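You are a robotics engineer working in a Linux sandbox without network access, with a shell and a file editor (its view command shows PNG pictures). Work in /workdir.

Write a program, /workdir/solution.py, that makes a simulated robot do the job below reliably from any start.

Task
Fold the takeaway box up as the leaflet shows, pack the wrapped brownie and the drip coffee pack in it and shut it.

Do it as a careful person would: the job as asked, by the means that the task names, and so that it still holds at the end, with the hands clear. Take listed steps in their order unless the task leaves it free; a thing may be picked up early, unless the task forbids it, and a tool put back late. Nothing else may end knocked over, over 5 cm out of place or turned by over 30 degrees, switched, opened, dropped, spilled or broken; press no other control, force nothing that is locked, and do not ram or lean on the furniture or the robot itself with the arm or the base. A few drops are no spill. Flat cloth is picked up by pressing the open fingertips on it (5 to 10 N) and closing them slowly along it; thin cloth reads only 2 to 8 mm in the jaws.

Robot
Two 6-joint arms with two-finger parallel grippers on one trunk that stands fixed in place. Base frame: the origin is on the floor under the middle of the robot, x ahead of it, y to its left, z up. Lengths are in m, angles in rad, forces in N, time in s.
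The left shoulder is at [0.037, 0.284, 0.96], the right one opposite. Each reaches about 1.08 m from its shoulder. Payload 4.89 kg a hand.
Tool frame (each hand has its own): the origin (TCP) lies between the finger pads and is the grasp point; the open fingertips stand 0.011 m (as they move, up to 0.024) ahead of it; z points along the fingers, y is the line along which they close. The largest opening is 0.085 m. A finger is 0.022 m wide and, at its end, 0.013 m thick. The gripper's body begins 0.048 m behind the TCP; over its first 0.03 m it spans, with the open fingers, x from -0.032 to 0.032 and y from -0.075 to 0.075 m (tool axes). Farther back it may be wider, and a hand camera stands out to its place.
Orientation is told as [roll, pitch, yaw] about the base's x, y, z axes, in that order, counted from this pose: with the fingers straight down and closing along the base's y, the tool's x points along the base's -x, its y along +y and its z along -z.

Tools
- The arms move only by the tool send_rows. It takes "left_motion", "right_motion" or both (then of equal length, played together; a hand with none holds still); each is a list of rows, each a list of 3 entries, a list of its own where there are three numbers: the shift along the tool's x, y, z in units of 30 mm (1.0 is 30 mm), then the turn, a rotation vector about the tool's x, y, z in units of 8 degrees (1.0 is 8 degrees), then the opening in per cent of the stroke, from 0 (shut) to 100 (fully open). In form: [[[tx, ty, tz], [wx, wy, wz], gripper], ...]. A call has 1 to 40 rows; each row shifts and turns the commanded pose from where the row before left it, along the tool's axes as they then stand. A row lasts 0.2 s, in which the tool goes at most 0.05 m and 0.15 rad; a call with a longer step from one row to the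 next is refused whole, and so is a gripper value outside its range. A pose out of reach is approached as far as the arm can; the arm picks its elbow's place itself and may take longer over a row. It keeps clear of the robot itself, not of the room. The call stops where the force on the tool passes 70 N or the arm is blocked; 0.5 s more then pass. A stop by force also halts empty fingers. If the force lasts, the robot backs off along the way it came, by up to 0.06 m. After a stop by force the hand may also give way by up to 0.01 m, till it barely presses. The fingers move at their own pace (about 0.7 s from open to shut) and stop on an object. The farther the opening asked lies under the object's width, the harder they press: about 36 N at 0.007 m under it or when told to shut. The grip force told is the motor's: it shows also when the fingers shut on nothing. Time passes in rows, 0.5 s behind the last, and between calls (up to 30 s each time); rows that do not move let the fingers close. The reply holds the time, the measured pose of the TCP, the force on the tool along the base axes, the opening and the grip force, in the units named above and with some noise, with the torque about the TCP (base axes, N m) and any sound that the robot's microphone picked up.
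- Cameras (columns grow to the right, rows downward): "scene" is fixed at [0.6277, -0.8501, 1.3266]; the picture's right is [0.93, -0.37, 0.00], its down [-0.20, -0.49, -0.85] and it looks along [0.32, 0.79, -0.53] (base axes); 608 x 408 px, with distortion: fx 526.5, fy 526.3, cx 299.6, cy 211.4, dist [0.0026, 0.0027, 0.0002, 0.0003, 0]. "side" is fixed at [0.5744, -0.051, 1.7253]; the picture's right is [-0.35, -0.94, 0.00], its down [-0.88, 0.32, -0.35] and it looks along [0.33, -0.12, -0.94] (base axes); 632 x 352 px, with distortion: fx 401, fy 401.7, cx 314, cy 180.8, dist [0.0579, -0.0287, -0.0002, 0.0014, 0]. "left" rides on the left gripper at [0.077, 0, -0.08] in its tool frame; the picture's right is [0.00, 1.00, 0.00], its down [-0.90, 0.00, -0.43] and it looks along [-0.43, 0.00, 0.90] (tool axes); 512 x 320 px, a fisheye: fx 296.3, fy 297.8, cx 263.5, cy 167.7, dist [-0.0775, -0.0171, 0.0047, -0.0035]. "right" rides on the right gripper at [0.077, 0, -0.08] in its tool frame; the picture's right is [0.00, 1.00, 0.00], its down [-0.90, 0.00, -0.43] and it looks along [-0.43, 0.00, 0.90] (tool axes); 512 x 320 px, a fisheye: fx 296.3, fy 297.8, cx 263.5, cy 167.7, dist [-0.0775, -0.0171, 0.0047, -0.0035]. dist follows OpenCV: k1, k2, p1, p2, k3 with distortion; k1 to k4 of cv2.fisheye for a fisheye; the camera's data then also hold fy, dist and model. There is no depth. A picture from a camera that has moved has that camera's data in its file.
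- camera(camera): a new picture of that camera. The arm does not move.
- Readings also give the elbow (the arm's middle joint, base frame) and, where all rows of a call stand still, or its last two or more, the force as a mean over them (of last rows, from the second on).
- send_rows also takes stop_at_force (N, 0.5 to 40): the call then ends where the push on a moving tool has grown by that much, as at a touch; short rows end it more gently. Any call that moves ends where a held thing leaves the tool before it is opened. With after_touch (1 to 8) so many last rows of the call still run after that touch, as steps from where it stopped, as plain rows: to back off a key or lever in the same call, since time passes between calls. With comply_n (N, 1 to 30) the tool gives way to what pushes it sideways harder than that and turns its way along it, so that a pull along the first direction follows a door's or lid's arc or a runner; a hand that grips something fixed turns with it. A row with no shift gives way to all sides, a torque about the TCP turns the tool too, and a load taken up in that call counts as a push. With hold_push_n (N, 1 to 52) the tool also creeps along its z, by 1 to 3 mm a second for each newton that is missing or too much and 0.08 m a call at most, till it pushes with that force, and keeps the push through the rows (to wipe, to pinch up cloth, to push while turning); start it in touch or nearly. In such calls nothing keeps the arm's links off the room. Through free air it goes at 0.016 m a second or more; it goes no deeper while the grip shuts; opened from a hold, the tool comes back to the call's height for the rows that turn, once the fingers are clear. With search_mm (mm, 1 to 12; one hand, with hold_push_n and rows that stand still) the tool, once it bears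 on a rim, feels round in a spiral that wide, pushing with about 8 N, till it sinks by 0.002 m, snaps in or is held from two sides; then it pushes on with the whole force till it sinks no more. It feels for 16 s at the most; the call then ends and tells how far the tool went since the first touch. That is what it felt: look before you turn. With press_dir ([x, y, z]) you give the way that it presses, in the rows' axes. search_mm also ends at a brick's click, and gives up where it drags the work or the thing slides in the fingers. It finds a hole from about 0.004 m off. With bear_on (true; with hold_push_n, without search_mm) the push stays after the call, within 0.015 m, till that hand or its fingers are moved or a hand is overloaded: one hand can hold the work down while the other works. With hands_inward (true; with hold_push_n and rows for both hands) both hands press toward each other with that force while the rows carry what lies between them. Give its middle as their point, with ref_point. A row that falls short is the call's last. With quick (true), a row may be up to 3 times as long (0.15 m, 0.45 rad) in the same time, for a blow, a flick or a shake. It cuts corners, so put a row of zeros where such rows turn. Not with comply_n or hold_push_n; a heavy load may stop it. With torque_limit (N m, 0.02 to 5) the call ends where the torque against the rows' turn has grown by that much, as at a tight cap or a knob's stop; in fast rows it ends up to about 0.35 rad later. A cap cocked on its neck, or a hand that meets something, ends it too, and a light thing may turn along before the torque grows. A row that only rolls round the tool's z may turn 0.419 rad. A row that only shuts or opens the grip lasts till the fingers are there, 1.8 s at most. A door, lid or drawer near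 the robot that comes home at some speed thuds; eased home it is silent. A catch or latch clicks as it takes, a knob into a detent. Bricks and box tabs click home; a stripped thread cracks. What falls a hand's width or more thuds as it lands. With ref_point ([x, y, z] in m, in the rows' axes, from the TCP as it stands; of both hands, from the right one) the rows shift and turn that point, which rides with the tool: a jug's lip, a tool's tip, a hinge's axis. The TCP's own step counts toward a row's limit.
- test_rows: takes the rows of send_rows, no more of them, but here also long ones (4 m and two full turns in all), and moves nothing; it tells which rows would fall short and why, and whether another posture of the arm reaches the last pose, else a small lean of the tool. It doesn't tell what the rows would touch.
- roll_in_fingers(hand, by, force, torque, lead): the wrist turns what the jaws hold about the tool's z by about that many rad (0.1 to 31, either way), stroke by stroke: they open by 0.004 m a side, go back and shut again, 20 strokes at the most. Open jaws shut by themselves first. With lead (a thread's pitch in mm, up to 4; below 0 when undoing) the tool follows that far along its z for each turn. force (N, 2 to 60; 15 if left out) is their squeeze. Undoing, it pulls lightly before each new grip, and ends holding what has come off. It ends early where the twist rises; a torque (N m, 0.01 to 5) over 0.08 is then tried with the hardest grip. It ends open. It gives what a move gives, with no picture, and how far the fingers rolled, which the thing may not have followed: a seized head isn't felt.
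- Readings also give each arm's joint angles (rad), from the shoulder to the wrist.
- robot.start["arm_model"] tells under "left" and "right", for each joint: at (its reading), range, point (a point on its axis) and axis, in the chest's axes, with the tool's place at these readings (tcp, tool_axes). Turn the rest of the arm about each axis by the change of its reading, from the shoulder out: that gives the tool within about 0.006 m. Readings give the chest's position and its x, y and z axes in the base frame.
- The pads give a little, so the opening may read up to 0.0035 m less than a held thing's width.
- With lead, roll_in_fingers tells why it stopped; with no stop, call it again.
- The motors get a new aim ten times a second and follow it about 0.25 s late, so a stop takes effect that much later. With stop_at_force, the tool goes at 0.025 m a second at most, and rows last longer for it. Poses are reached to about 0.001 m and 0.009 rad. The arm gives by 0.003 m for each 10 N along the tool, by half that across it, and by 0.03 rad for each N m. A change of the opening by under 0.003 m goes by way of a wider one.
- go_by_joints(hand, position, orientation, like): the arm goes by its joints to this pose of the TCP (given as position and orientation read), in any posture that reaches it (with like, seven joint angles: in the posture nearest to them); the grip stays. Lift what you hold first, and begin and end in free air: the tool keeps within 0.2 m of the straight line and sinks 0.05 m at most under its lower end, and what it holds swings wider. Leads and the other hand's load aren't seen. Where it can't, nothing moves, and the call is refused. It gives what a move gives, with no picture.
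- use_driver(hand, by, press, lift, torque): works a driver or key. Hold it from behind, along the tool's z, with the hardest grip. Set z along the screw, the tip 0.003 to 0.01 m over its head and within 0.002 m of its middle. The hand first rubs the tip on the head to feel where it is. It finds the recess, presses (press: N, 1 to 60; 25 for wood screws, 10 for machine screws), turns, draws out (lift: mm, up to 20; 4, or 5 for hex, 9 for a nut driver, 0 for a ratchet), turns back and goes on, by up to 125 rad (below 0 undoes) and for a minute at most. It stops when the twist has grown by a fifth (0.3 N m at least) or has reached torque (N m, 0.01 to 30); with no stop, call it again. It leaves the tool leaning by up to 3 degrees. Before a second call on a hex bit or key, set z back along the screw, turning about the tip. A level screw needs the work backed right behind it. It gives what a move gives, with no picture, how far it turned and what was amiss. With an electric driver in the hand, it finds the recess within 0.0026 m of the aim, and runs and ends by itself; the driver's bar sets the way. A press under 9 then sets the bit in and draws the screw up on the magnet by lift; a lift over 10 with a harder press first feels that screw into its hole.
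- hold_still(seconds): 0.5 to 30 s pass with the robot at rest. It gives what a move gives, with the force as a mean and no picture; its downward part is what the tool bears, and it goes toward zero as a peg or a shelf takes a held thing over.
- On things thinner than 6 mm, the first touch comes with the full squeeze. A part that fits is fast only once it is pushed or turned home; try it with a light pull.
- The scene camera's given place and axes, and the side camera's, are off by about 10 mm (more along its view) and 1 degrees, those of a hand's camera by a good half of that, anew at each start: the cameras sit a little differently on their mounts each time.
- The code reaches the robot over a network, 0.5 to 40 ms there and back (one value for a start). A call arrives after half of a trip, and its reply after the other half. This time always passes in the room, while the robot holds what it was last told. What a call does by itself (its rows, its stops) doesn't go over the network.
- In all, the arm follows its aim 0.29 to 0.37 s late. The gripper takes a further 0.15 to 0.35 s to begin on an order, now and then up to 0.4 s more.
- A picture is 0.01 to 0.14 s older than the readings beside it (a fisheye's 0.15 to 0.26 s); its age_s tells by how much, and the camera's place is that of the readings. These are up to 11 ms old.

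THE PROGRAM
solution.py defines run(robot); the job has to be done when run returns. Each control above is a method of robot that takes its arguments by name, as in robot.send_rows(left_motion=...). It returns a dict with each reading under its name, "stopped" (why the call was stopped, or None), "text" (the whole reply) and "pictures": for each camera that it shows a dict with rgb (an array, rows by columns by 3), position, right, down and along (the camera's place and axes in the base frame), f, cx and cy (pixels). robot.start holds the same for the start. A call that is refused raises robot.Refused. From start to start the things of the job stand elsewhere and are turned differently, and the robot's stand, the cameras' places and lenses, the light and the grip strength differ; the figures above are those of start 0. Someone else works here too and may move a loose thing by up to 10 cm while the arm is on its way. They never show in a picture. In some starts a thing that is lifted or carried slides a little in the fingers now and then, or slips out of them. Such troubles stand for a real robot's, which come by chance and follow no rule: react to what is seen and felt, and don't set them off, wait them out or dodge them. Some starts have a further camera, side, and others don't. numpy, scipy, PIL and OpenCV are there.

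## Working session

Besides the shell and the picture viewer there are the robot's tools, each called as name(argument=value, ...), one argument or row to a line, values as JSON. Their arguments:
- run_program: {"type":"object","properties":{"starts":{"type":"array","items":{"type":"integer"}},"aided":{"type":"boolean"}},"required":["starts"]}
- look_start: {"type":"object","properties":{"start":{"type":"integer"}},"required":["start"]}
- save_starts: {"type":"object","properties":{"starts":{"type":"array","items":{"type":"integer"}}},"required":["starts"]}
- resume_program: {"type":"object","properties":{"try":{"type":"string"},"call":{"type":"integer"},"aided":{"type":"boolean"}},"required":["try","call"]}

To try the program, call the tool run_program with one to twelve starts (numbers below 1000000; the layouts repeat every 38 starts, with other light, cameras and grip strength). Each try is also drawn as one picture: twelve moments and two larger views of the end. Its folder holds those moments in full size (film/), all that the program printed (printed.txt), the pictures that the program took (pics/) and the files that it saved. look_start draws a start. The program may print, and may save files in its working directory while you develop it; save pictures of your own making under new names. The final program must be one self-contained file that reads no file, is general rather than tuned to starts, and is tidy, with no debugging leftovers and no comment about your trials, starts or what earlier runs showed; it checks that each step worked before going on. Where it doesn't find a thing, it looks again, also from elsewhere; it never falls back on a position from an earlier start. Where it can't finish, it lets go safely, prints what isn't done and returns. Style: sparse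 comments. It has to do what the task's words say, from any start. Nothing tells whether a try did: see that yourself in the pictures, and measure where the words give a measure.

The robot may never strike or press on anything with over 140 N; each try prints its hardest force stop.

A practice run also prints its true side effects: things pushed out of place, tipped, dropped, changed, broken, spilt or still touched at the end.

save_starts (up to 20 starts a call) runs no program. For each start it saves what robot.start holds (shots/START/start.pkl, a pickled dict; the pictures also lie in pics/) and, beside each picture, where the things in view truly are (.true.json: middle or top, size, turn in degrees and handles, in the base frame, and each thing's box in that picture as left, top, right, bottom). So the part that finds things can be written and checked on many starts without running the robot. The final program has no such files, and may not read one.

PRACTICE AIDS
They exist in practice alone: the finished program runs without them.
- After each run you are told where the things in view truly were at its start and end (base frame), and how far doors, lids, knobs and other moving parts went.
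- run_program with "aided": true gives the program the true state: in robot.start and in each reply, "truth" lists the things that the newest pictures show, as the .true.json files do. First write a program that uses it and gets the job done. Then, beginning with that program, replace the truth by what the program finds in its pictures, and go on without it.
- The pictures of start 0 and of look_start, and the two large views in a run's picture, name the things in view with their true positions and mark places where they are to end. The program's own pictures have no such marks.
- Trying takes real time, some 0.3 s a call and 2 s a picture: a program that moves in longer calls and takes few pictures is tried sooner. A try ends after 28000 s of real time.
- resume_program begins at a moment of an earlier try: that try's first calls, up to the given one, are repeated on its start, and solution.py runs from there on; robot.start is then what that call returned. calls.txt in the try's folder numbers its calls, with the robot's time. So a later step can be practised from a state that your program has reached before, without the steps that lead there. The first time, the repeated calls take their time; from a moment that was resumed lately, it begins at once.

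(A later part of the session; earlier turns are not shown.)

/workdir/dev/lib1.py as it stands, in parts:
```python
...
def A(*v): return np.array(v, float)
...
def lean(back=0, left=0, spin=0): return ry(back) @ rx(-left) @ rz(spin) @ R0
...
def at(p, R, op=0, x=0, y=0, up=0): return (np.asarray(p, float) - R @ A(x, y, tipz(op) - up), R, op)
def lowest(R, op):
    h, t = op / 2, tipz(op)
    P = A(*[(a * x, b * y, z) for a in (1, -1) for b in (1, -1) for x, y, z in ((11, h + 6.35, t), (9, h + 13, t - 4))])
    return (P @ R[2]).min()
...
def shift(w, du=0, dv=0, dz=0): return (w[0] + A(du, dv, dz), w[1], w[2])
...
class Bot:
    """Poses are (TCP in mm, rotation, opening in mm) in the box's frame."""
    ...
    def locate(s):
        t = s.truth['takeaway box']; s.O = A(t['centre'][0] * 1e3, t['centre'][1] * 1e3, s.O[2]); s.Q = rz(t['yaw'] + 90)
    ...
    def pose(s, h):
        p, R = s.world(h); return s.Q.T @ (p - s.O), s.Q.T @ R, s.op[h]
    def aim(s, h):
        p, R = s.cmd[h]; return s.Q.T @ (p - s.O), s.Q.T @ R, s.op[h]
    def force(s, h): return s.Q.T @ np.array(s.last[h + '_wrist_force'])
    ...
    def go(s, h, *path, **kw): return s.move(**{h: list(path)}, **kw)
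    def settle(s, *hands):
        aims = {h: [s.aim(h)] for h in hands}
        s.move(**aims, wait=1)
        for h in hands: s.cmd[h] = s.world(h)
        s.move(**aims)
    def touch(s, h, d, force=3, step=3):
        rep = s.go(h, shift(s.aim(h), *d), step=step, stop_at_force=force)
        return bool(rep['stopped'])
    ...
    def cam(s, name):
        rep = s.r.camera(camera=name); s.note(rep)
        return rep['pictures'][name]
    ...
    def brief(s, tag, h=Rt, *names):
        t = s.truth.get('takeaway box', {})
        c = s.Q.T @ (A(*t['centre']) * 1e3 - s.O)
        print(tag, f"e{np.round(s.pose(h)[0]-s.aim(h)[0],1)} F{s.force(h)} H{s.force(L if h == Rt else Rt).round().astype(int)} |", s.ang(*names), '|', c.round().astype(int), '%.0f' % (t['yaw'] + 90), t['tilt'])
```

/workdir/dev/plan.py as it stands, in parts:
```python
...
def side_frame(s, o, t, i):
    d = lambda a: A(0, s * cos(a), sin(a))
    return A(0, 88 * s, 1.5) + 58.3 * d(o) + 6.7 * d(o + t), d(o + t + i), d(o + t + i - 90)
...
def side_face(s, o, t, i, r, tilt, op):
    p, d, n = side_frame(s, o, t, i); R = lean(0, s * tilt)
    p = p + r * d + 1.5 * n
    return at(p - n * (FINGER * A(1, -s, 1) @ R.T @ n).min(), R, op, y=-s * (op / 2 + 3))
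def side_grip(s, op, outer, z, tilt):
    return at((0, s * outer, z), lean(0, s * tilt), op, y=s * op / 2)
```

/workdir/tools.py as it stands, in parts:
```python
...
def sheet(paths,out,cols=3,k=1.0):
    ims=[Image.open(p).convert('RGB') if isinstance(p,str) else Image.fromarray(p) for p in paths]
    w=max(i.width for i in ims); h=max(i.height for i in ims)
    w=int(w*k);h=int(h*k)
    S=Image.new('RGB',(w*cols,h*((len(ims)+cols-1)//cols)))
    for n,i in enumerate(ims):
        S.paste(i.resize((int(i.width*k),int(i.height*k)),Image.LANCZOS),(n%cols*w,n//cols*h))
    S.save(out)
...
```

```bash
cd /workdir; python -c "
from tools import *
sheet(['start0/pics/000_scene.png','shots/2/pics/000_left.png' if os.path.exists('shots/2/pics/000_left.png') else glob.glob('shots/2/pics/*left.png')[0]],'v/a.png',cols=2,k=1.0)
"; ls shots/2/pics; for r in 004 005 006; do ls runs/${r}_start2/pics | head -20; done
```

```text
000_left.json
000_left.png
000_left.true.json
000_right.json
000_right.png
000_right.true.json
000_scene.json
000_scene.png
000_scene.true.json
000_side.json
000_side.png
000_side.true.json
000_left.json
000_left.png
000_right.json
000_right.png
000_scene.json
000_scene.png
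000_side.json
000_side.png
003_right.json
003_right.png
007_right.json
007_right.png
010_right.json
010_right.png
014_right.json
014_right.png
019_right.json
019_right.png
023_right.json
023_right.png
000_left.json
000_left.png
000_right.json
000_right.png
000_scene.json
000_scene.png
000_side.json
000_side.png
005_right.json
005_right.png
010_right.json
010_right.png
013_right.json
013_right.png
017_right.json
017_right.png
021_right.json
021_right.png
000_left.json
000_left.png
000_right.json
000_right.png
000_scene.json
000_scene.png
000_side.json
000_side.png
023_side.json
023_side.png
025_side.json
025_side.png
028_side.json
028_side.png
```

```bash
cd /workdir; python -c "
from tools import *
sheet(sorted(glob.glob('runs/004_start2/pics/0[0-9][1-9]_right.png')+glob.glob('runs/004_start2/pics/010_right.png')),'v/a.png',cols=3,k=1.0)
"
```

```text
(no output)
```

View /workdir/v/a.png

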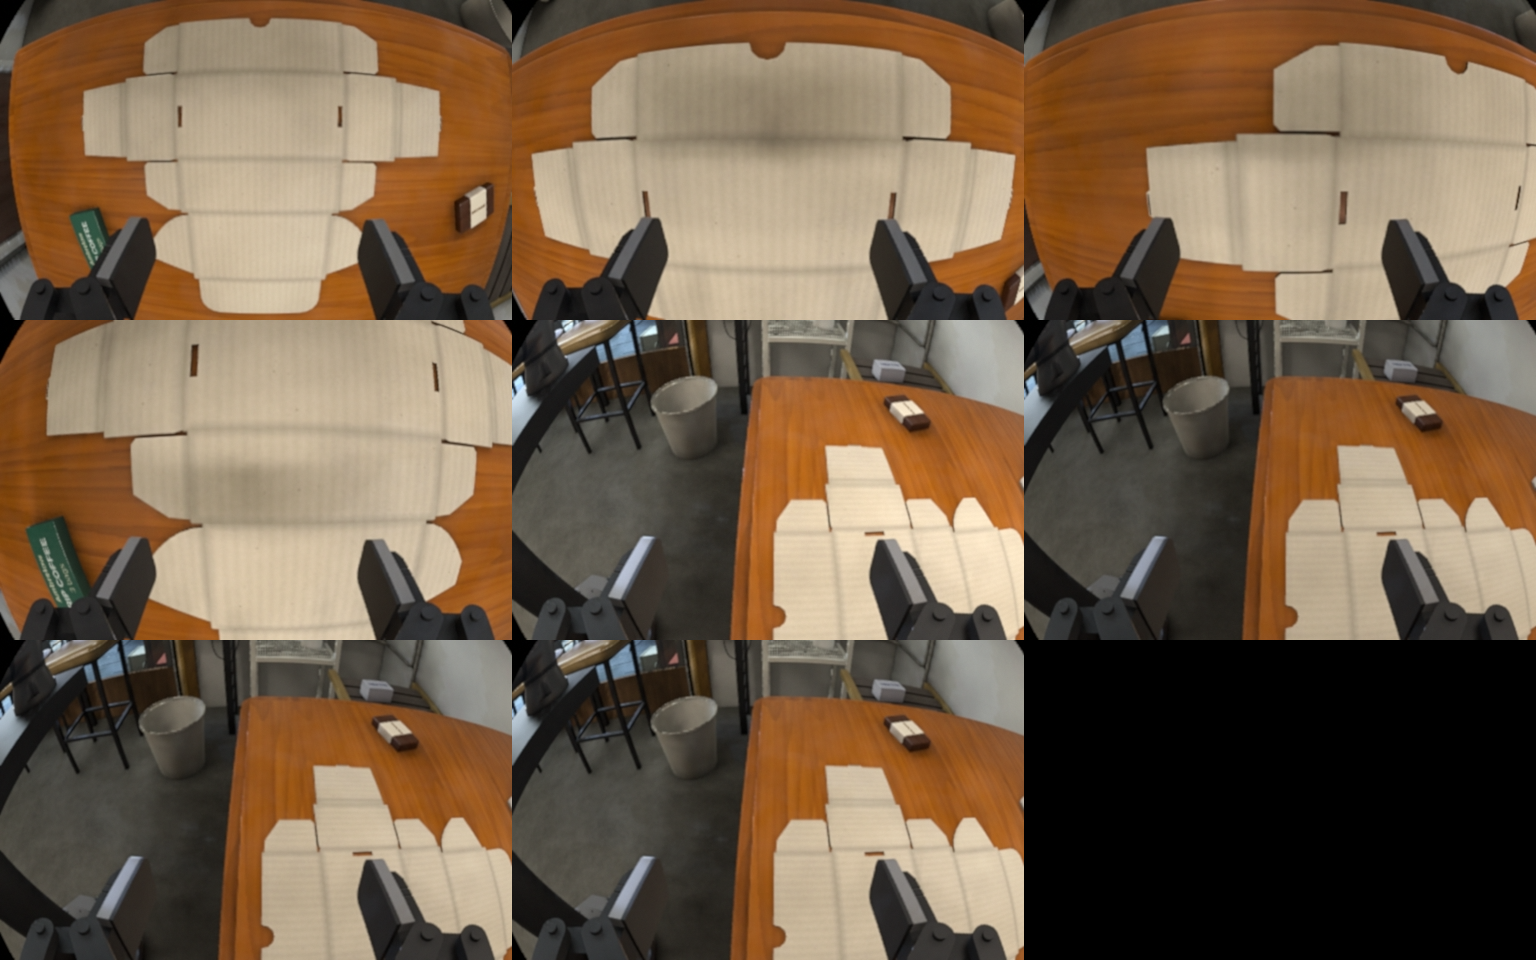

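```bash
cd /workdir; cat >> dev/plan.py <<'EOF'
def side_edge_x(s, a, press=0, u=0, end=59):
    p, r, n = side_frame(s, 0, 0, a)
    return at(p + u * U + (end - press) * r + 1.5 * n, lean(0, 0, -90 * s), x=-11)
EOF
cat > dev/e19.py <<'EOF'
def run(robot):
    b = Bot(robot); b.locate(); s = -1; N = ('oR', 'tR', 'iR', 'F', 'B', 'eFR', 'eBR')
    sc = shift(side_edge_x(s, 0, -9), dz=10)
    b.go(Rt, shift(b.aim(Rt), -20, -20, 10), shift(sc, -40, -20, 60), sc); b.settle(Rt)
    t = b.touch(Rt, (0, 0, -16)); dz = b.aim(Rt)[0][2] - side_edge_x(s, 0)[0][2]; print(t, dz)
    P = lambda a, p=5: shift(side_edge_x(s, a, p), dz=dz + 1)
    for p in (-3, 0, 3, 6, 8):
        b.go(Rt, P(0, p), step=3); b.brief(f'press {p}', Rt, *N[:3]); print('    ', b.pose(Rt)[0] - side_edge_x(s, 0)[0])
    for seg in ((3, 8, 15), (25, 33), (40, 48), (56,)):
        b.go(Rt, *[P(a, 8) for a in seg], step=8); b.brief(str(seg[-1]), Rt, *N[:3])
    b.go(Rt, P(45), P(35), shift(P(28), dv=14 * s)); b.brief('off', Rt, *N[:3])
EOF
cat dev/lib1.py dev/plan.py dev/e19.py > solution.py
```

```text
(no output)
```

resume_program(
  try="023_start2",
  call=101,
  aided=true,
)

```text
start 2: the program ran to its end; ended at 182 s after 14 calls; force stops 0; side effects: takeaway box is still touched; takeaway box left side is still touched; picture: runs/025_start2/film.png
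truly, at the start (base frame, m): takeaway box middle [0.75, -0.04, 0.749], turned -90.0 degrees; wrapped brownie middle [0.855, 0.251, 0.756], turned 109.0 degrees; takeaway box inside top [0.754, -0.04, 0.751], turned -90.0 degrees; drip coffee pack middle [0.904, -0.25, 0.756], turned -167.0 degrees; takeaway box left inner wall middle [0.75, 0.141, 0.749], turned to -0.0 degrees (shut 90.0, open 0.0); takeaway box left wall top middle [0.75, 0.11, 0.749], turned to -0.0 degrees (shut 90.0, open 0.0); takeaway box left front ear middle [0.679, 0.064, 0.749], turned to -0.0 degrees (shut 90.0, open 0.0); takeaway box right inner wall middle [0.75, -0.221, 0.749], turned to -0.0 degrees (shut 90.0, open 0.0); takeaway box left outer wall middle [0.75, 0.078, 0.749], turned to 0.0 degrees (shut 90.0, open 0.0); takeaway box right front ear middle [0.679, -0.144, 0.749], turned to -0.0 degrees (shut 90.0, open 0.0); takeaway box right wall top middle [0.75, -0.19, 0.749], turned to -0.0 degrees (shut 90.0, open 0.0); takeaway box right outer wall middle [0.75, -0.158, 0.749], turned to 0.0 degrees (shut 90.0, open 0.0); takeaway box left back ear middle [0.821, 0.064, 0.749], turned to 0.0 degrees (shut 90.0, open 0.0); takeaway box right back ear middle [0.821, -0.144, 0.749], turned to 0.0 degrees (shut 90.0, open 0.0); takeaway box front wall middle [0.677, -0.04, 0.749], turned to 0.0 degrees (shut 90.0, open 0.0); takeaway box left lid wing middle [0.894, 0.058, 0.749], turned to 0.0 degrees (shut 90.0, open 0.0)
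truly, at the end (base frame, m): takeaway box middle [0.695, -0.031, 0.749], turned -87.0 degrees; wrapped brownie middle [0.856, 0.251, 0.756], turned 109.0 degrees; takeaway box inside top [0.699, -0.031, 0.751], turned -87.0 degrees; drip coffee pack middle [0.905, -0.25, 0.756], turned -167.0 degrees; takeaway box left outer wall middle [0.688, 0.086, 0.749], turned to -0.0 degrees (shut 90.0, open 0.0); takeaway box right inner wall middle [0.705, -0.21, 0.761], turned to 21.8 degrees (shut 90.0, open 0.0); takeaway box left back ear middle [0.748, 0.076, 0.772], turned to -1.5 degrees (shut 90.0, open 0.0); takeaway box back wall middle [0.754, -0.028, 0.774], turned to 57.6 degrees (shut 90.0, open 0.0); takeaway box left front ear middle [0.633, 0.069, 0.774], turned to -0.5 degrees (shut 90.0, open 0.0); takeaway box front wall middle [0.639, -0.034, 0.776], turned to 65.5 degrees (shut 90.0, open 0.0); takeaway box right wall top middle [0.703, -0.181, 0.75], turned to 1.3 degrees (shut 90.0, open 0.0); takeaway box left wall top middle [0.686, 0.118, 0.749], turned to 0.3 degrees (shut 90.0, open 0.0); takeaway box right outer wall middle [0.701, -0.148, 0.749], turned to 0.0 degrees (shut 90.0, open 0.0); takeaway box left inner wall middle [0.685, 0.15, 0.75], turned to 0.0 degrees (shut 90.0, open 0.0); takeaway box left lid wing middle [0.798, 0.072, 0.823], turned to -0.0 degrees (shut 90.0, open 0.0); takeaway box lid middle [0.804, -0.025, 0.824], turned to -21.4 degrees (shut 90.0, open 0.0)
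truly, parts that move: takeaway box left inner wall turns from 90 (shut) to 0 (open) degrees: -0 at the start, -0 to -0 on the way, 0 at the end; takeaway box left wall top turns from 90 (shut) to 0 (open) degrees: -0 at the start, -0 to 0.3 on the way, 0.3 at the end; takeaway box left front ear turns from 90 (shut) to 0 (open) degrees: -0 at the start, -0.5 to -0 on the way, -0.5 at the end; takeaway box right inner wall turns from 90 (shut) to 0 (open) degrees: -0 at the start, -0 to 50.6 on the way, 21.8 at the end; takeaway box left outer wall turns from 90 (shut) to 0 (open) degrees: 0 at the start, 0 to 0 on the way, -0 at the end; takeaway box right front ear turns from 90 (shut) to 0 (open) degrees: -0 at the start, -0 to 84.4 on the way, 84.4 at the end; takeaway box right wall top turns from 90 (shut) to 0 (open) degrees: -0 at the start, -0 to 11.8 on the way, 1.3 at the end; takeaway box right outer wall turns from 90 (shut) to 0 (open) degrees: 0 at the start, -0.2 to 0.1 on the way, 0 at the end
True -0.09999999999993392
press -3 e[-0.9 -0.5 -0.1] F[-0.2 -0.7 -0.6] H[-2  0 35] | oR=0.0 iR=0.0 tR=0.1 | [0 0 1] 3 0
     [-0.9 -3.5  0.8]
press 0 e[-0.9 -0.3  0.5] F[-0.3  0.7  0.1] H[-1  1 35] | oR=0.0 iR=0.0 tR=0.1 | [0 0 1] 3 0
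     [-0.9 -0.3  1.4]
press 3 e[-0.6 -2.6  0.2] F[-2.3 -7.7  0. ] H[-1  2 36] | oR=0.1 iR=-0.0 tR=-0.0 | [1 0 1] 3 0
     [-0.6  0.4  1.1]
press 6 e[-0.5 -5.3  0.1] F[  0.7 -12.7   1.9] H[-2  2 35] | oR=0.0 iR=-0.0 tR=-0.0 | [1 0 1] 3 0
     [-0.5  0.7  1. ]
press 8 e[-0.4 -6.7  0.2] F[  0.4 -17.3   1.3] H[ 0  2 35] | oR=0.0 iR=-0.0 tR=-0.0 | [1 1 1] 3 0
     [-0.4  1.3  1.1]
15 e[-0.5 -5.2  1.2] F[  0.5 -18.6   2.9] H[ 0  3 36] | oR=-0.1 iR=7.9 tR=5.6 | [1 2 1] 3 0
33 e[-0.2 -5.4  2.8] F[ -0.6 -13.6   6.2] H[ 0  4 33] | oR=-0.1 iR=17.9 tR=11.8 | [1 2 1] 3 0
48 e[-0.4 -3.7  4.4] F[ -4.  -11.6   9.8] H[-1  3 33] | oR=-0.2 iR=40.8 tR=5.1 | [1 2 1] 3 0
56 e[-0.3 -2.7  5.6] F[-1.1 -8.2 10.2] H[ 0  3 34] | oR=-0.1 iR=50.6 tR=3.8 | [1 2 1] 3 0
off e[0.  1.5 1.2] F[-0.  -0.6  0.1] H[-1  4 34] | oR=0.0 iR=21.8 tR=1.3 | [1 2 1] 3 0
```

```bash
cd /workdir; tail -1 runs/025_start2/calls.txt | cut -c1-100; cat > dev/e20.py <<'EOF'
def run(robot):
    b = Bot(robot); b.locate(); s = -1; N = ('oR', 'tR', 'iR', 'F', 'B', 'eFR', 'eBR')
    w = side_face(s, 0, 0, 22, 52, 35, 0)
    b.go(Rt, shift(b.aim(Rt), dv=25 * s), shift(w, dv=25 * s, dz=2)); b.cam('scene'); b.brief('off', Rt, *N[:3]); print(w[0][2] + lowest(*w[1:]))
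    b.go(Rt, w, side_face(s, 5, 3, 32, 50, 38, 0), side_face(s, 20, 10, 35, 44, 42, 0), step=8); b.brief('65', Rt, *N[:3])
    b.go(Rt, side_face(s, 32, 16, 37, 41, 42, 0), side_face(s, 45, 22, 38, 38, 40, 0), step=10); b.brief('105', Rt, *N[:3])
    b.go(Rt, side_face(s, 50, 25, 39, 38, 40, 48), step=5, wait=2); b.brief('open', Rt, *N[:3])
    for k in ((70, 35, 42, 36, 35), (90, 45, 50, 36, 30), (90, 60, 65, 40, 20)):
        b.go(Rt, side_face(s, *k, 48), step=8); b.brief(str(k[:3]), Rt, *N)
    b.cam('scene')
    for op, z, l in ((32, 24, 10), (20, 23, 4), (0, 23, 0)):
        w = side_grip(s, max(op, 9.7), 90.5 if op else 89.5, z, l)
        b.go(Rt, (w[0], w[1], op), step=5, wait=3); b.brief(f'op {op}', Rt, *N); print('   ', b.last['right_opening'], b.last['right_grasp_force'])
    b.go(Rt, shift(b.aim(Rt), dz=-3), step=2, wait=2); b.brief('down', Rt, *N)
    w = b.aim(Rt); b.go(Rt, (w[0], w[1], 40), wait=3); b.brief('open', Rt, *N)
    b.go(Rt, shift(b.aim(Rt), dz=70)); b.cam('right'); b.brief('off', Rt, *N)
EOF
cat dev/lib1.py dev/plan.py dev/e20.py > solution.py
```

```text
115 182.2 s send_rows
```

resume_program(
  try="025_start2",
  call=115,
  aided=true,
)

```text
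start 2: the program ran to its end; ended at 210 s after 17 calls; force stops 0; side effects: takeaway box is still touched; takeaway box left side is still touched; picture: runs/026_start2/film.png
truly, at the start (base frame, m): takeaway box middle [0.75, -0.04, 0.749], turned -90.0 degrees; wrapped brownie middle [0.855, 0.251, 0.756], turned 109.0 degrees; takeaway box inside top [0.754, -0.04, 0.751], turned -90.0 degrees; drip coffee pack middle [0.904, -0.25, 0.756], turned -167.0 degrees; takeaway box left inner wall middle [0.75, 0.141, 0.749], turned to -0.0 degrees (shut 90.0, open 0.0); takeaway box left wall top middle [0.75, 0.11, 0.749], turned to -0.0 degrees (shut 90.0, open 0.0); takeaway box left front ear middle [0.679, 0.064, 0.749], turned to -0.0 degrees (shut 90.0, open 0.0); takeaway box right inner wall middle [0.75, -0.221, 0.749], turned to -0.0 degrees (shut 90.0, open 0.0); takeaway box left outer wall middle [0.75, 0.078, 0.749], turned to 0.0 degrees (shut 90.0, open 0.0); takeaway box right front ear middle [0.679, -0.144, 0.749], turned to -0.0 degrees (shut 90.0, open 0.0); takeaway box right wall top middle [0.75, -0.19, 0.749], turned to -0.0 degrees (shut 90.0, open 0.0); takeaway box right outer wall middle [0.75, -0.158, 0.749], turned to 0.0 degrees (shut 90.0, open 0.0); takeaway box left back ear middle [0.821, 0.064, 0.749], turned to 0.0 degrees (shut 90.0, open 0.0); takeaway box right back ear middle [0.821, -0.144, 0.749], turned to 0.0 degrees (shut 90.0, open 0.0); takeaway box front wall middle [0.677, -0.04, 0.749], turned to 0.0 degrees (shut 90.0, open 0.0); takeaway box left lid wing middle [0.894, 0.058, 0.749], turned to 0.0 degrees (shut 90.0, open 0.0)
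truly, at the end (base frame, m): takeaway box middle [0.695, -0.032, 0.749], turned -87.0 degrees; wrapped brownie middle [0.856, 0.251, 0.756], turned 109.0 degrees; takeaway box inside top [0.699, -0.032, 0.751], turned -87.0 degrees; drip coffee pack middle [0.905, -0.25, 0.756], turned -167.0 degrees; takeaway box right inner wall middle [0.701, -0.133, 0.813], turned to 76.3 degrees (shut 90.0, open 0.0); takeaway box left outer wall middle [0.688, 0.086, 0.749], turned to -0.0 degrees (shut 90.0, open 0.0); takeaway box left back ear middle [0.748, 0.075, 0.772], turned to -1.5 degrees (shut 90.0, open 0.0); takeaway box back wall middle [0.754, -0.028, 0.774], turned to 57.8 degrees (shut 90.0, open 0.0); takeaway box right wall top middle [0.702, -0.158, 0.797], turned to 28.3 degrees (shut 90.0, open 0.0); takeaway box left front ear middle [0.633, 0.069, 0.774], turned to -0.5 degrees (shut 90.0, open 0.0); takeaway box front wall middle [0.639, -0.035, 0.775], turned to 65.1 degrees (shut 90.0, open 0.0); takeaway box right front ear middle [0.661, -0.121, 0.782], turned to 82.5 degrees (shut 90.0, open 0.0); takeaway box right back ear middle [0.743, -0.117, 0.783], turned to 81.6 degrees (shut 90.0, open 0.0); takeaway box left wall top middle [0.686, 0.118, 0.749], turned to 0.3 degrees (shut 90.0, open 0.0); takeaway box right outer wall middle [0.701, -0.139, 0.772], turned to 49.7 degrees (shut 90.0, open 0.0); takeaway box right lid wing middle [0.809, -0.123, 0.824], turned to 0.5 degrees (shut 90.0, open 0.0)
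truly, parts that move: takeaway box left inner wall turns from 90 (shut) to 0 (open) degrees: -0 at the start, -0 to -0 on the way, 0 at the end; takeaway box left wall top turns from 90 (shut) to 0 (open) degrees: -0 at the start, -0 to 0.3 on the way, 0.3 at the end; takeaway box left front ear turns from 90 (shut) to 0 (open) degrees: -0 at the start, -0.5 to -0 on the way, -0.5 at the end; takeaway box right inner wall turns from 90 (shut) to 0 (open) degrees: -0 at the start, -0 to 135.4 on the way, 76.3 at the end; takeaway box left outer wall turns from 90 (shut) to 0 (open) degrees: 0 at the start, 0 to 0 on the way, -0 at the end; takeaway box right front ear turns from 90 (shut) to 0 (open) degrees: -0 at the start, -0 to 99.5 on the way, 82.5 at the end; takeaway box right wall top turns from 90 (shut) to 0 (open) degrees: -0 at the start, -0 to 57.1 on the way, 28.3 at the end; takeaway box right outer wall turns from 90 (shut) to 0 (open) degrees: 0 at the start, -0.2 to 94.2 on the way, 49.7 at the end
off e[-0.2 -2.4 -1. ] F[-0.6 -0.9  0.4] H[-1  4 35] | iR=21.6 tR=1.2 oR=0.0 | [0 0 1] 3 0
3.8922120929918513
65 e[ 0.1 -1.2 -0.6] F[-1.  -1.5 -0.4] H[-2  3 36] | iR=39.2 tR=9.1 oR=16.9 | [0 0 1] 3 0
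105 e[ 0.4 -1.7 -0.4] F[ 0.5 -1.9  0.8] H[ 0  2 34] | iR=52.9 tR=13.7 oR=40.9 | [0 0 1] 3 0
open e[-0.7 -1.3 -0.5] F[ 0.9 -1.5  0.5] H[-1  2 36] | iR=49.3 tR=11.0 oR=53.4 | [0 0 1] 3 0
(70, 35, 42) e[ 0.7 -1.7 -0.8] F[-0.8 -0.3  2.3] H[-1  3 34] | iR=61.1 B=57.6 F=65.5 tR=12.9 oR=73.5 eFR=84.4 eBR=81.6 | [0 0 1] 3 0
(90, 45, 50) e[ 0.8 -1.7 -0.7] F[-0.2  0.   2.5] H[-1  2 34] | iR=80.8 B=57.6 F=65.2 tR=12.4 oR=94.2 eFR=99.5 eBR=97.3 | [0 0 1] 3 0
(90, 60, 65) e[-0.7 -0.9 -1.9] F[-0.3  0.5  1. ] H[ 0  3 35] | iR=116.1 B=57.6 F=65.1 tR=9.9 oR=88.7 eFR=88.7 eBR=88.6 | [0 0 1] 3 0
op 32 e[-0.  -0.3 -2.2] F[-1.5  0.4 -0.1] H[ 0  3 35] | iR=135.4 B=57.6 F=65.0 tR=9.0 oR=87.4 eFR=88.0 eBR=87.7 | [0 0 1] 3 0
    0.0323 1.4
   (false loss) stopped in row 4 (right hand): the
op 20 e[0.9 0.4 0.1] F[-0.8 -0.2 -1.1] H[ 1  1 35] | iR=134.1 B=57.7 F=65.1 tR=25.3 oR=89.7 eFR=89.2 eBR=89.2 | [ 0 -1  1] 3 0
    0.0209 1.0
op 0 e[ 1.1 -0.1  0.9] F[-1.3 -0.6  1.1] H[ 0  2 34] | iR=127.3 B=57.8 F=65.1 tR=48.6 oR=90.5 eFR=89.8 eBR=89.8 | [ 0 -1  1] 3 0
    0.0107 33.9
down e[ 1.  -0.9  3.5] F[-3.4 -3.2  4.2] H[ 0  2 34] | iR=122.3 B=57.8 F=65.2 tR=57.1 oR=90.4 eFR=89.8 eBR=89.8 | [ 0 -1  1] 3 0
open e[ 1.5 -0.9  3.2] F[ 0.3  0.1 -0.3] H[-1  2 34] | iR=113.4 B=57.8 F=65.1 tR=41.6 oR=86.8 eFR=87.7 eBR=87.4 | [ 0 -1  1] 3 0
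off e[0.6 1.5 1.6] F[ 0.5 -0.2  0.3] H[ 1  3 33] | iR=76.3 B=57.8 F=65.1 tR=28.3 oR=49.7 eFR=82.5 eBR=81.6 | [ 0 -1  1] 3 0
```

```bash
cd /workdir; tail -8 runs/026_start2/calls.txt | cut -c1-100; cat > dev/e21.py <<'EOF'
def run(robot):
    b = Bot(robot); b.locate(); s = -1; N = ('oR', 'tR', 'iR', 'F', 'B', 'eFR', 'eBR')
    for i in range(5):
        b.go(Rt, shift(b.aim(Rt), dz=-3), step=2, wait=2); b.brief('down', Rt, *N); print('   ', b.last['right_opening'], b.last['right_grasp_force'], b.pose(Rt)[0])
        if b.force(Rt)[2] > 45: break
    w = b.pose(Rt); b.go(Rt, (w[0], w[1], 40), wait=3); b.brief('open', Rt, *N)
    b.go(Rt, shift(b.aim(Rt), dz=70)); b.cam('right'); b.brief('off', Rt, *N)
EOF
cat dev/lib1.py dev/plan.py dev/e21.py > solution.py
```

```text
125 199.1 s send_rows
126 201.3 s send_rows
127 203.6 s send_rows
128 205.0 s send_rows
129 206.4 s send_rows
130 209.2 s send_rows
131 210.2 s send_rows
132 210.3 s camera
```

resume_program(
  try="026_start2",
  call=129,
  aided=true,
)

```text
start 2: the program ran to its end; ended at 215 s after 8 calls; force stops 0; side effects: takeaway box is still touched; takeaway box left side is still touched; picture: runs/027_start2/film.png
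truly, at the start (base frame, m): takeaway box middle [0.75, -0.04, 0.749], turned -90.0 degrees; wrapped brownie middle [0.855, 0.251, 0.756], turned 109.0 degrees; takeaway box inside top [0.754, -0.04, 0.751], turned -90.0 degrees; drip coffee pack middle [0.904, -0.25, 0.756], turned -167.0 degrees; takeaway box left inner wall middle [0.75, 0.141, 0.749], turned to -0.0 degrees (shut 90.0, open 0.0); takeaway box left wall top middle [0.75, 0.11, 0.749], turned to -0.0 degrees (shut 90.0, open 0.0); takeaway box left front ear middle [0.679, 0.064, 0.749], turned to -0.0 degrees (shut 90.0, open 0.0); takeaway box right inner wall middle [0.75, -0.221, 0.749], turned to -0.0 degrees (shut 90.0, open 0.0); takeaway box left outer wall middle [0.75, 0.078, 0.749], turned to 0.0 degrees (shut 90.0, open 0.0); takeaway box right front ear middle [0.679, -0.144, 0.749], turned to -0.0 degrees (shut 90.0, open 0.0); takeaway box right wall top middle [0.75, -0.19, 0.749], turned to -0.0 degrees (shut 90.0, open 0.0); takeaway box right outer wall middle [0.75, -0.158, 0.749], turned to 0.0 degrees (shut 90.0, open 0.0); takeaway box left back ear middle [0.821, 0.064, 0.749], turned to 0.0 degrees (shut 90.0, open 0.0); takeaway box right back ear middle [0.821, -0.144, 0.749], turned to 0.0 degrees (shut 90.0, open 0.0); takeaway box front wall middle [0.677, -0.04, 0.749], turned to 0.0 degrees (shut 90.0, open 0.0); takeaway box left lid wing middle [0.894, 0.058, 0.749], turned to 0.0 degrees (shut 90.0, open 0.0)
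truly, at the end (base frame, m): takeaway box middle [0.695, -0.031, 0.749], turned -87.0 degrees; wrapped brownie middle [0.856, 0.251, 0.756], turned 109.0 degrees; takeaway box inside top [0.699, -0.031, 0.751], turned -87.0 degrees; drip coffee pack middle [0.905, -0.25, 0.756], turned -167.0 degrees; takeaway box right inner wall middle [0.701, -0.131, 0.81], turned to 76.0 degrees (shut 90.0, open 0.0); takeaway box left outer wall middle [0.688, 0.086, 0.749], turned to -0.0 degrees (shut 90.0, open 0.0); takeaway box left back ear middle [0.748, 0.076, 0.772], turned to -1.4 degrees (shut 90.0, open 0.0); takeaway box right wall top middle [0.703, -0.157, 0.797], turned to 33.7 degrees (shut 90.0, open 0.0); takeaway box back wall middle [0.755, -0.028, 0.774], turned to 57.9 degrees (shut 90.0, open 0.0); takeaway box left front ear middle [0.634, 0.069, 0.774], turned to -0.5 degrees (shut 90.0, open 0.0); takeaway box right back ear middle [0.743, -0.116, 0.783], turned to 81.6 degrees (shut 90.0, open 0.0); takeaway box right front ear middle [0.662, -0.121, 0.782], turned to 82.4 degrees (shut 90.0, open 0.0); takeaway box front wall middle [0.639, -0.035, 0.775], turned to 65.1 degrees (shut 90.0, open 0.0); takeaway box right outer wall middle [0.702, -0.138, 0.772], turned to 50.0 degrees (shut 90.0, open 0.0); takeaway box left wall top middle [0.686, 0.118, 0.749], turned to 0.3 degrees (shut 90.0, open 0.0); takeaway box right lid wing middle [0.809, -0.123, 0.824], turned to 0.5 degrees (shut 90.0, open 0.0)
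truly, parts that move: takeaway box left inner wall turns from 90 (shut) to 0 (open) degrees: -0 at the start, -0 to -0 on the way, 0 at the end; takeaway box left wall top turns from 90 (shut) to 0 (open) degrees: -0 at the start, -0 to 0.3 on the way, 0.3 at the end; takeaway box left front ear turns from 90 (shut) to 0 (open) degrees: -0 at the start, -0.5 to -0 on the way, -0.5 at the end; takeaway box right inner wall turns from 90 (shut) to 0 (open) degrees: -0 at the start, -0 to 134.9 on the way, 76 at the end; takeaway box left outer wall turns from 90 (shut) to 0 (open) degrees: 0 at the start, 0 to 0 on the way, -0 at the end; takeaway box right front ear turns from 90 (shut) to 0 (open) degrees: -0 at the start, -0 to 99.5 on the way, 82.4 at the end; takeaway box right wall top turns from 90 (shut) to 0 (open) degrees: -0 at the start, -0 to 61.5 on the way, 33.7 at the end; takeaway box right outer wall turns from 90 (shut) to 0 (open) degrees: 0 at the start, 0 to 94.2 on the way, 50 at the end
down e[-0.  -0.   2.9] F[-4.6 -4.8 14.4] H[ 0  2 34] | iR=121.1 tR=58.4 oR=90.4 eFR=89.9 eBR=89.9 B=57.9 F=65.2 | [0 0 1] 3 0
    0.009 33.7 [  0.3 -84.6  46.7]
down e[0.1 0.1 5.8] F[-4.5 -5.6 16.7] H[ 0  2 34] | iR=120.6 tR=59.0 oR=90.4 eFR=89.9 eBR=89.9 B=57.9 F=65.2 | [0 0 1] 3 0
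    0.009 34.0 [  0.4 -84.5  46.6]
down e[0.2 0.1 8.7] F[-6.3 -4.9 23.6] H[ 1  2 34] | iR=120.1 tR=59.5 oR=90.4 eFR=89.9 eBR=89.9 B=57.9 F=65.2 | [0 1 1] 3 0
    0.009 33.9 [  0.5 -84.5  46.5]
down e[ 0.3  0.1 11.6] F[-8.4 -5.5 32.5] H[-1  2 35] | iR=119.3 tR=60.3 oR=90.4 eFR=89.9 eBR=89.9 B=57.9 F=65.2 | [0 1 1] 3 0
    0.009 33.8 [  0.6 -84.5  46.4]
down e[ 0.2  0.2 14.3] F[-8.6 -5.7 36.2] H[ 0  2 35] | iR=118.2 tR=61.5 oR=90.4 eFR=89.9 eBR=89.9 B=57.9 F=65.3 | [0 1 1] 3 0
    0.009 34.2 [  0.5 -84.4  46.1]
open e[ 0.   0.1 -2.8] F[-0.8  1.   0. ] H[ 0  2 34] | iR=110.2 tR=46.7 oR=86.9 eFR=87.7 eBR=87.5 B=57.9 F=65.2 | [0 1 1] 3 0
off e[ 2.6  2.5 -4.3] F[ 0.1  0.9 -0.2] H[ 2  2 34] | iR=76.0 tR=33.7 oR=50.0 eFR=82.4 eBR=81.6 B=57.9 F=65.1 | [0 1 1] 3 0
```

```bash
cd /workdir; cat > dev/e21.py <<'EOF'
def run(robot):
    b = Bot(robot); b.locate(); s = -1; N = ('oR', 'tR', 'iR', 'F', 'B')
    w = b.pose(Rt); w = (w[0] + A(0, 0, 5), w[1], 20)
    b.go(Rt, w, wait=2)
    b.go(Rt, (w[0], w[1], 7), wait=4); b.brief('light', Rt, *N); print('   ', b.last['right_opening'], b.last['right_grasp_force'], b.pose(Rt)[0])
    for i in range(9):
        b.go(Rt, shift(b.aim(Rt), dz=-3), step=2, wait=1); b.brief('down', Rt, *N); print('   ', b.last['right_opening'], b.last['right_grasp_force'], b.pose(Rt)[0])
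        if b.force(Rt)[2] > 55: break
    w = b.pose(Rt); b.go(Rt, (w[0], w[1], 40), wait=3); b.brief('open', Rt, *N)
    b.go(Rt, shift(b.aim(Rt), dz=70)); b.cam('right'); b.brief('off', Rt, *N)
EOF
cat dev/lib1.py dev/plan.py dev/e21.py > solution.py
```

```text
(no output)
```

resume_program(
  try="026_start2",
  call=127,
  aided=true,
)

```text
start 2: the program ran to its end; ended at 220 s after 14 calls; force stops 0; side effects: takeaway box is still touched; takeaway box left side is still touched; picture: runs/028_start2/film.png
truly, at the start (base frame, m): takeaway box middle [0.75, -0.04, 0.749], turned -90.0 degrees; wrapped brownie middle [0.855, 0.251, 0.756], turned 109.0 degrees; takeaway box inside top [0.754, -0.04, 0.751], turned -90.0 degrees; drip coffee pack middle [0.904, -0.25, 0.756], turned -167.0 degrees; takeaway box left inner wall middle [0.75, 0.141, 0.749], turned to -0.0 degrees (shut 90.0, open 0.0); takeaway box left wall top middle [0.75, 0.11, 0.749], turned to -0.0 degrees (shut 90.0, open 0.0); takeaway box left front ear middle [0.679, 0.064, 0.749], turned to -0.0 degrees (shut 90.0, open 0.0); takeaway box right inner wall middle [0.75, -0.221, 0.749], turned to -0.0 degrees (shut 90.0, open 0.0); takeaway box left outer wall middle [0.75, 0.078, 0.749], turned to 0.0 degrees (shut 90.0, open 0.0); takeaway box right front ear middle [0.679, -0.144, 0.749], turned to -0.0 degrees (shut 90.0, open 0.0); takeaway box right wall top middle [0.75, -0.19, 0.749], turned to -0.0 degrees (shut 90.0, open 0.0); takeaway box right outer wall middle [0.75, -0.158, 0.749], turned to 0.0 degrees (shut 90.0, open 0.0); takeaway box left back ear middle [0.821, 0.064, 0.749], turned to 0.0 degrees (shut 90.0, open 0.0);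 takeaway box right back ear middle [0.821, -0.144, 0.749], turned to 0.0 degrees (shut 90.0, open 0.0); takeaway box front wall middle [0.677, -0.04, 0.749], turned to 0.0 degrees (shut 90.0, open 0.0); takeaway box left lid wing middle [0.894, 0.058, 0.749], turned to 0.0 degrees (shut 90.0, open 0.0)
truly, at the end (base frame, m): takeaway box middle [0.695, -0.031, 0.749], turned -87.0 degrees; wrapped brownie middle [0.856, 0.251, 0.756], turned 109.0 degrees; takeaway box inside top [0.699, -0.031, 0.751], turned -87.0 degrees; drip coffee pack middle [0.905, -0.25, 0.756], turned -167.0 degrees; takeaway box right inner wall middle [0.701, -0.13, 0.81], turned to 76.6 degrees (shut 90.0, open 0.0); takeaway box left outer wall middle [0.688, 0.086, 0.749], turned to -0.0 degrees (shut 90.0, open 0.0); takeaway box left back ear middle [0.748, 0.076, 0.772], turned to -1.4 degrees (shut 90.0, open 0.0); takeaway box right wall top middle [0.702, -0.157, 0.797], turned to 33.4 degrees (shut 90.0, open 0.0); takeaway box back wall middle [0.754, -0.027, 0.774], turned to 57.9 degrees (shut 90.0, open 0.0); takeaway box left front ear middle [0.633, 0.07, 0.774], turned to -0.5 degrees (shut 90.0, open 0.0); takeaway box right back ear middle [0.743, -0.116, 0.783], turned to 81.6 degrees (shut 90.0, open 0.0); takeaway box right front ear middle [0.662, -0.12, 0.782], turned to 82.2 degrees (shut 90.0, open 0.0); takeaway box right outer wall middle [0.701, -0.138, 0.772], turned to 50.1 degrees (shut 90.0, open 0.0); takeaway box front wall middle [0.639, -0.034, 0.775], turned to 65.1 degrees (shut 90.0, open 0.0); takeaway box left wall top middle [0.686, 0.119, 0.749], turned to 0.3 degrees (shut 90.0, open 0.0); takeaway box right lid wing middle [0.809, -0.122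, 0.824], turned to 0.5 degrees (shut 90.0, open 0.0)
truly, parts that move: takeaway box left inner wall turns from 90 (shut) to 0 (open) degrees: -0 at the start, -0 to -0 on the way, 0 at the end; takeaway box left wall top turns from 90 (shut) to 0 (open) degrees: -0 at the start, -0 to 0.3 on the way, 0.3 at the end; takeaway box left front ear turns from 90 (shut) to 0 (open) degrees: -0 at the start, -0.5 to -0 on the way, -0.5 at the end; takeaway box right inner wall turns from 90 (shut) to 0 (open) degrees: -0 at the start, -0 to 134.9 on the way, 76.6 at the end; takeaway box left outer wall turns from 90 (shut) to 0 (open) degrees: 0 at the start, 0 to 0 on the way, -0 at the end; takeaway box right front ear turns from 90 (shut) to 0 (open) degrees: -0 at the start, -0 to 99.5 on the way, 82.2 at the end; takeaway box right wall top turns from 90 (shut) to 0 (open) degrees: -0 at the start, -0 to 61.4 on the way, 33.4 at the end; takeaway box right outer wall turns from 90 (shut) to 0 (open) degrees: 0 at the start, 0 to 94.2 on the way, 50.1 at the end
light e[ 1.4 -3.3  0.2] F[-2.2 -7.4  0.3] H[ 0  2 34] | iR=128.1 tR=45.8 oR=90.6 B=57.9 F=65.2 | [0 0 1] 3 0
    0.0116 33.8 [  1.5 -84.5  52.4]
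down e[ 1.4 -3.5  3.1] F[ -1.9 -10.    6.7] H[ 1  1 34] | iR=125.0 tR=50.4 oR=90.5 B=57.9 F=65.2 | [0 1 1] 3 0
    0.0108 16.8 [  1.5 -84.7  52.3]
down e[ 1.4 -3.6  5.9] F[ -3.3 -13.1   9.9] H[ 0  3 34] | iR=123.3 tR=53.3 oR=90.5 B=57.9 F=65.2 | [0 1 1] 3 0
    0.0106 15.4 [  1.5 -84.8  52.1]
down e[ 1.5 -3.5  8.4] F[ -4.9 -11.3  17.9] H[ 1  2 33] | iR=122.0 tR=55.4 oR=90.5 B=57.9 F=65.2 | [0 1 1] 3 0
    0.0106 15.3 [  1.6 -84.7  51.6]
down e[ 2.  -3.6  9. ] F[-3.3 -9.9 18.6] H[ 1  3 33] | iR=121.3 tR=56.5 oR=90.4 B=57.9 F=65.2 | [0 1 1] 3 0
    0.0106 15.5 [  2.1 -84.8  49.2]
down e[ 2.6 -3.3 10.1] F[ -3.  -10.5  18.1] H[ 1  3 33] | iR=120.9 tR=57.0 oR=90.4 B=57.9 F=65.2 | [0 1 1] 3 0
    0.0106 15.6 [  2.7 -84.6  47.3]
down e[ 2.8 -3.3 10.6] F[ -0.9 -10.9  18.6] H[ 2  3 34] | iR=120.7 tR=57.4 oR=90.4 B=57.9 F=65.2 | [0 1 1] 3 0
    0.0106 15.6 [  2.9 -84.5  44.8]
down e[ 3.3 -3.3 10.2] F[ -1.6 -10.8  18.7] H[ 0  3 33] | iR=120.3 tR=58.7 oR=90.4 B=57.9 F=65.2 | [0 1 1] 3 0
    0.0107 16.1 [  3.4 -84.5  41.4]
down e[ 3.7 -3.2  9.9] F[ -1.8 -10.   18.8] H[ 2  3 34] | iR=119.3 tR=60.2 oR=90.3 B=57.9 F=65.2 | [0 1 1] 3 0
    0.0107 15.9 [  3.8 -84.4  38.1]
down e[ 4.  -3.2 10.9] F[ 0.2 -9.1 18.1] H[ 0  3 33] | iR=118.2 tR=61.4 oR=90.1 B=57.9 F=65.2 | [0 1 1] 3 0
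    0.0107 15.8 [  4.1 -84.4  36.1]
open e[ 0.5 -0.3  1.4] F[0.4 1.9 0.6] H[-1  3 34] | iR=112.3 tR=47.2 oR=87.5 B=57.9 F=65.1 | [0 1 1] 3 0
off e[1.4 1.4 3.6] F[-0.3 -0.2 -0.3] H[ 0  3 35] | iR=76.6 tR=33.4 oR=50.1 B=57.9 F=65.1 | [0 1 1] 3 0
```

```bash
cd /workdir; cat > dev/e22.py <<'EOF'
def run(robot):
    b = Bot(robot); b.locate(); s = -1; N = ('oR', 'tR', 'iR', 'F', 'B', 'eFR')
    w = side_face(s, 0, 0, 22, 52, 35, 0)
    b.go(Rt, shift(b.aim(Rt), dv=25 * s), shift(w, dv=25 * s, dz=2))
    S = lambda *k: side_face(s, *k)
    b.go(Rt, w, S(5, 3, 32, 50, 38, 0), S(20, 10, 38, 43, 42, 0), S(35, 12, 44, 34, 40, 0), S(50, 13, 46, 26, 35, 0), step=8); b.brief('50', Rt, *N[:3])
    for k in ((70, 13, 46, 18, 30, 0), (90, 13, 44, 12, 25, 25), (94, 25, 42, 11, 22, 25), (94, 42, 42, 11, 20, 25), (93, 60, 42, 12, 15, 25), (92, 75, 42, 13, 12, 25), (91, 90, 45, 16, 10, 25), (90, 90, 60, 22, 5, 20)):
        b.go(Rt, S(*k), step=4); b.brief(str(k[:3]), Rt, *N)
    for op, z, l in ((15, 32, 3), (0, 30, 0)):
        w = side_grip(s, max(op, 9.7), 90 if op else 89.5, z, l)
        b.go(Rt, (w[0], w[1], op), step=5, wait=4); b.brief(f'op {op}', Rt, *N); print('   ', b.last['right_opening'], b.last['right_grasp_force'])
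    w = b.aim(Rt); b.go(Rt, (w[0], w[1], 30), wait=3); b.brief('open', Rt, *N)
    b.go(Rt, shift(b.aim(Rt), dz=70)); b.cam('right'); b.brief('off', Rt, *N)
EOF
cat dev/lib1.py dev/plan.py dev/e22.py > solution.py
```

```text
(no output)
```

resume_program(
  try="025_start2",
  call=115,
  aided=true,
)

```text
start 2: the program ran to its end; ended at 211 s after 16 calls; force stops 0; side effects: takeaway box is still touched; takeaway box left side is still touched; picture: runs/029_start2/film.png
truly, at the start (base frame, m): takeaway box middle [0.75, -0.04, 0.749], turned -90.0 degrees; wrapped brownie middle [0.855, 0.251, 0.756], turned 109.0 degrees; takeaway box inside top [0.754, -0.04, 0.751], turned -90.0 degrees; drip coffee pack middle [0.904, -0.25, 0.756], turned -167.0 degrees; takeaway box left inner wall middle [0.75, 0.141, 0.749], turned to -0.0 degrees (shut 90.0, open 0.0); takeaway box left wall top middle [0.75, 0.11, 0.749], turned to -0.0 degrees (shut 90.0, open 0.0); takeaway box left front ear middle [0.679, 0.064, 0.749], turned to -0.0 degrees (shut 90.0, open 0.0); takeaway box right inner wall middle [0.75, -0.221, 0.749], turned to -0.0 degrees (shut 90.0, open 0.0); takeaway box left outer wall middle [0.75, 0.078, 0.749], turned to 0.0 degrees (shut 90.0, open 0.0); takeaway box right front ear middle [0.679, -0.144, 0.749], turned to -0.0 degrees (shut 90.0, open 0.0); takeaway box right wall top middle [0.75, -0.19, 0.749], turned to -0.0 degrees (shut 90.0, open 0.0); takeaway box right outer wall middle [0.75, -0.158, 0.749], turned to 0.0 degrees (shut 90.0, open 0.0); takeaway box left back ear middle [0.821, 0.064, 0.749], turned to 0.0 degrees (shut 90.0, open 0.0); takeaway box right back ear middle [0.821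, -0.144, 0.749], turned to 0.0 degrees (shut 90.0, open 0.0); takeaway box front wall middle [0.677, -0.04, 0.749], turned to 0.0 degrees (shut 90.0, open 0.0); takeaway box left lid wing middle [0.894, 0.058, 0.749], turned to 0.0 degrees (shut 90.0, open 0.0)
truly, at the end (base frame, m): takeaway box middle [0.695, -0.031, 0.749], turned -87.0 degrees; wrapped brownie middle [0.856, 0.251, 0.756], turned 109.0 degrees; takeaway box inside top [0.699, -0.031, 0.751], turned -87.0 degrees; drip coffee pack middle [0.905, -0.25, 0.756], turned -167.0 degrees; takeaway box left outer wall middle [0.688, 0.086, 0.749], turned to -0.0 degrees (shut 90.0, open 0.0); takeaway box left back ear middle [0.747, 0.076, 0.773], turned to -1.5 degrees (shut 90.0, open 0.0); takeaway box right inner wall middle [0.702, -0.15, 0.809], turned to 58.3 degrees (shut 90.0, open 0.0); takeaway box back wall middle [0.754, -0.028, 0.775], turned to 59.3 degrees (shut 90.0, open 0.0); takeaway box left front ear middle [0.634, 0.069, 0.774], turned to -0.5 degrees (shut 90.0, open 0.0); takeaway box front wall middle [0.639, -0.034, 0.776], turned to 65.2 degrees (shut 90.0, open 0.0); takeaway box left wall top middle [0.686, 0.118, 0.749], turned to 0.3 degrees (shut 90.0, open 0.0); takeaway box right front ear middle [0.662, -0.121, 0.782], turned to 81.7 degrees (shut 90.0, open 0.0); takeaway box right back ear middle [0.742, -0.116, 0.783], turned to 81.7 degrees (shut 90.0, open 0.0); takeaway box right wall top middle [0.703, -0.168, 0.785], turned to 40.1 degrees (shut 90.0, open 0.0); takeaway box right outer wall middle [0.702, -0.144, 0.766], turned to 34.1 degrees (shut 90.0, open 0.0); takeaway box right lid wing middle [0.807, -0.123, 0.825], turned to 0.5 degrees (shut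 90.0, open 0.0)
truly, parts that move: takeaway box left inner wall turns from 90 (shut) to 0 (open) degrees: -0 at the start, -0 to -0 on the way, 0 at the end; takeaway box left wall top turns from 90 (shut) to 0 (open) degrees: -0 at the start, -0 to 0.3 on the way, 0.3 at the end; takeaway box left front ear turns from 90 (shut) to 0 (open) degrees: -0 at the start, -0.5 to -0 on the way, -0.5 at the end; takeaway box right inner wall turns from 90 (shut) to 0 (open) degrees: -0 at the start, -0 to 104.1 on the way, 58.3 at the end; takeaway box left outer wall turns from 90 (shut) to 0 (open) degrees: 0 at the start, 0 to 0 on the way, -0 at the end; takeaway box right front ear turns from 90 (shut) to 0 (open) degrees: -0 at the start, -0 to 85.4 on the way, 81.7 at the end; takeaway box right wall top turns from 90 (shut) to 0 (open) degrees: -0 at the start, -0 to 80.1 on the way, 40.1 at the end; takeaway box right outer wall turns from 90 (shut) to 0 (open) degrees: 0 at the start, 0 to 64.6 on the way, 34.1 at the end
50 e[ 0.5 -2.1 -0.5] F[-1.2 -1.8  0.6] H[-2  3 36] | iR=67.2 tR=13.9 oR=35.1 | [0 0 1] 3 0
(70, 13, 46) e[ 0.8 -2.6 -1.1] F[-0.6 -1.7  0.6] H[ 0  2 35] | iR=79.0 B=57.6 F=65.5 tR=13.5 oR=47.1 eFR=84.4 | [0 0 1] 3 0
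(90, 13, 44) e[-0.4 -2.8  2.4] F[ 0.5 -3.6  6.2] H[-1  2 35] | iR=85.8 B=57.6 F=65.5 tR=13.0 oR=61.5 eFR=84.4 | [0 0 1] 3 0
(94, 25, 42) e[ 1.7 -2.1  3.1] F[-0.9 -3.5  7.7] H[-1  2 35] | iR=104.1 B=57.7 F=65.5 tR=17.3 oR=62.9 eFR=82.2 | [0 0 1] 3 0
(94, 42, 42) e[ 2.1 -2.5  5.1] F[-0.7 -6.1 13.1] H[ 0  2 35] | iR=104.0 B=57.7 F=65.4 tR=17.3 oR=64.3 eFR=84.9 | [0 0 1] 3 0
(93, 60, 42) e[ 1.8 -2.7  6.6] F[ 2.  -5.3 14.6] H[ 0  2 33] | iR=103.9 B=57.7 F=65.3 tR=17.4 oR=64.6 eFR=85.4 | [0 0 1] 3 0
(92, 75, 42) e[ 1.8 -4.   8.2] F[-0.3 -7.  19.1] H[ 1  2 34] | iR=103.9 B=57.8 F=65.4 tR=17.6 oR=62.6 eFR=81.4 | [0 0 1] 3 0
(91, 90, 45) e[ 1.9 -4.5 13.4] F[ -1.8 -10.3  30.6] H[ 1  3 33] | iR=101.0 B=58.0 F=65.5 tR=20.9 oR=61.1 eFR=79.0 | [0 0 1] 3 0
(90, 90, 60) e[ 2.2 -1.4 17.8] F[-8.1 -5.5 38.6] H[ 0  2 35] | iR=35.0 B=57.6 F=65.2 tR=80.1 oR=62.7 eFR=84.3 | [0 0 1] 3 0
   (false loss) stopped in row 4 (right hand): the
op 15 e[ 3.6  0.2 24.4] F[-0.3 -1.8 52.1] H[ 0  2 35] | iR=56.7 B=59.0 F=65.2 tR=62.3 oR=63.7 eFR=84.3 | [0 0 1] 3 0
    0.0175 8.3
op 0 e[ 3.3  2.4 28.3] F[-3.3  1.5 60.4] H[ 0  2 34] | iR=56.7 B=59.3 F=65.2 tR=62.3 oR=64.2 eFR=84.3 | [0 0 1] 3 0
    0.0037 2.4
open e[ 4.5  1.8 29.9] F[0.2 0.5 1.2] H[-1  2 37] | iR=67.8 B=59.3 F=65.2 tR=53.0 oR=56.8 eFR=84.3 | [0 0 1] 3 0
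off e[-0.6 -0.9 -1.8] F[-0.5 -0.2 -0.3] H[ 1  2 34] | iR=58.3 B=59.3 F=65.2 tR=40.1 oR=34.1 eFR=81.7 | [0 0 1] 3 0
```

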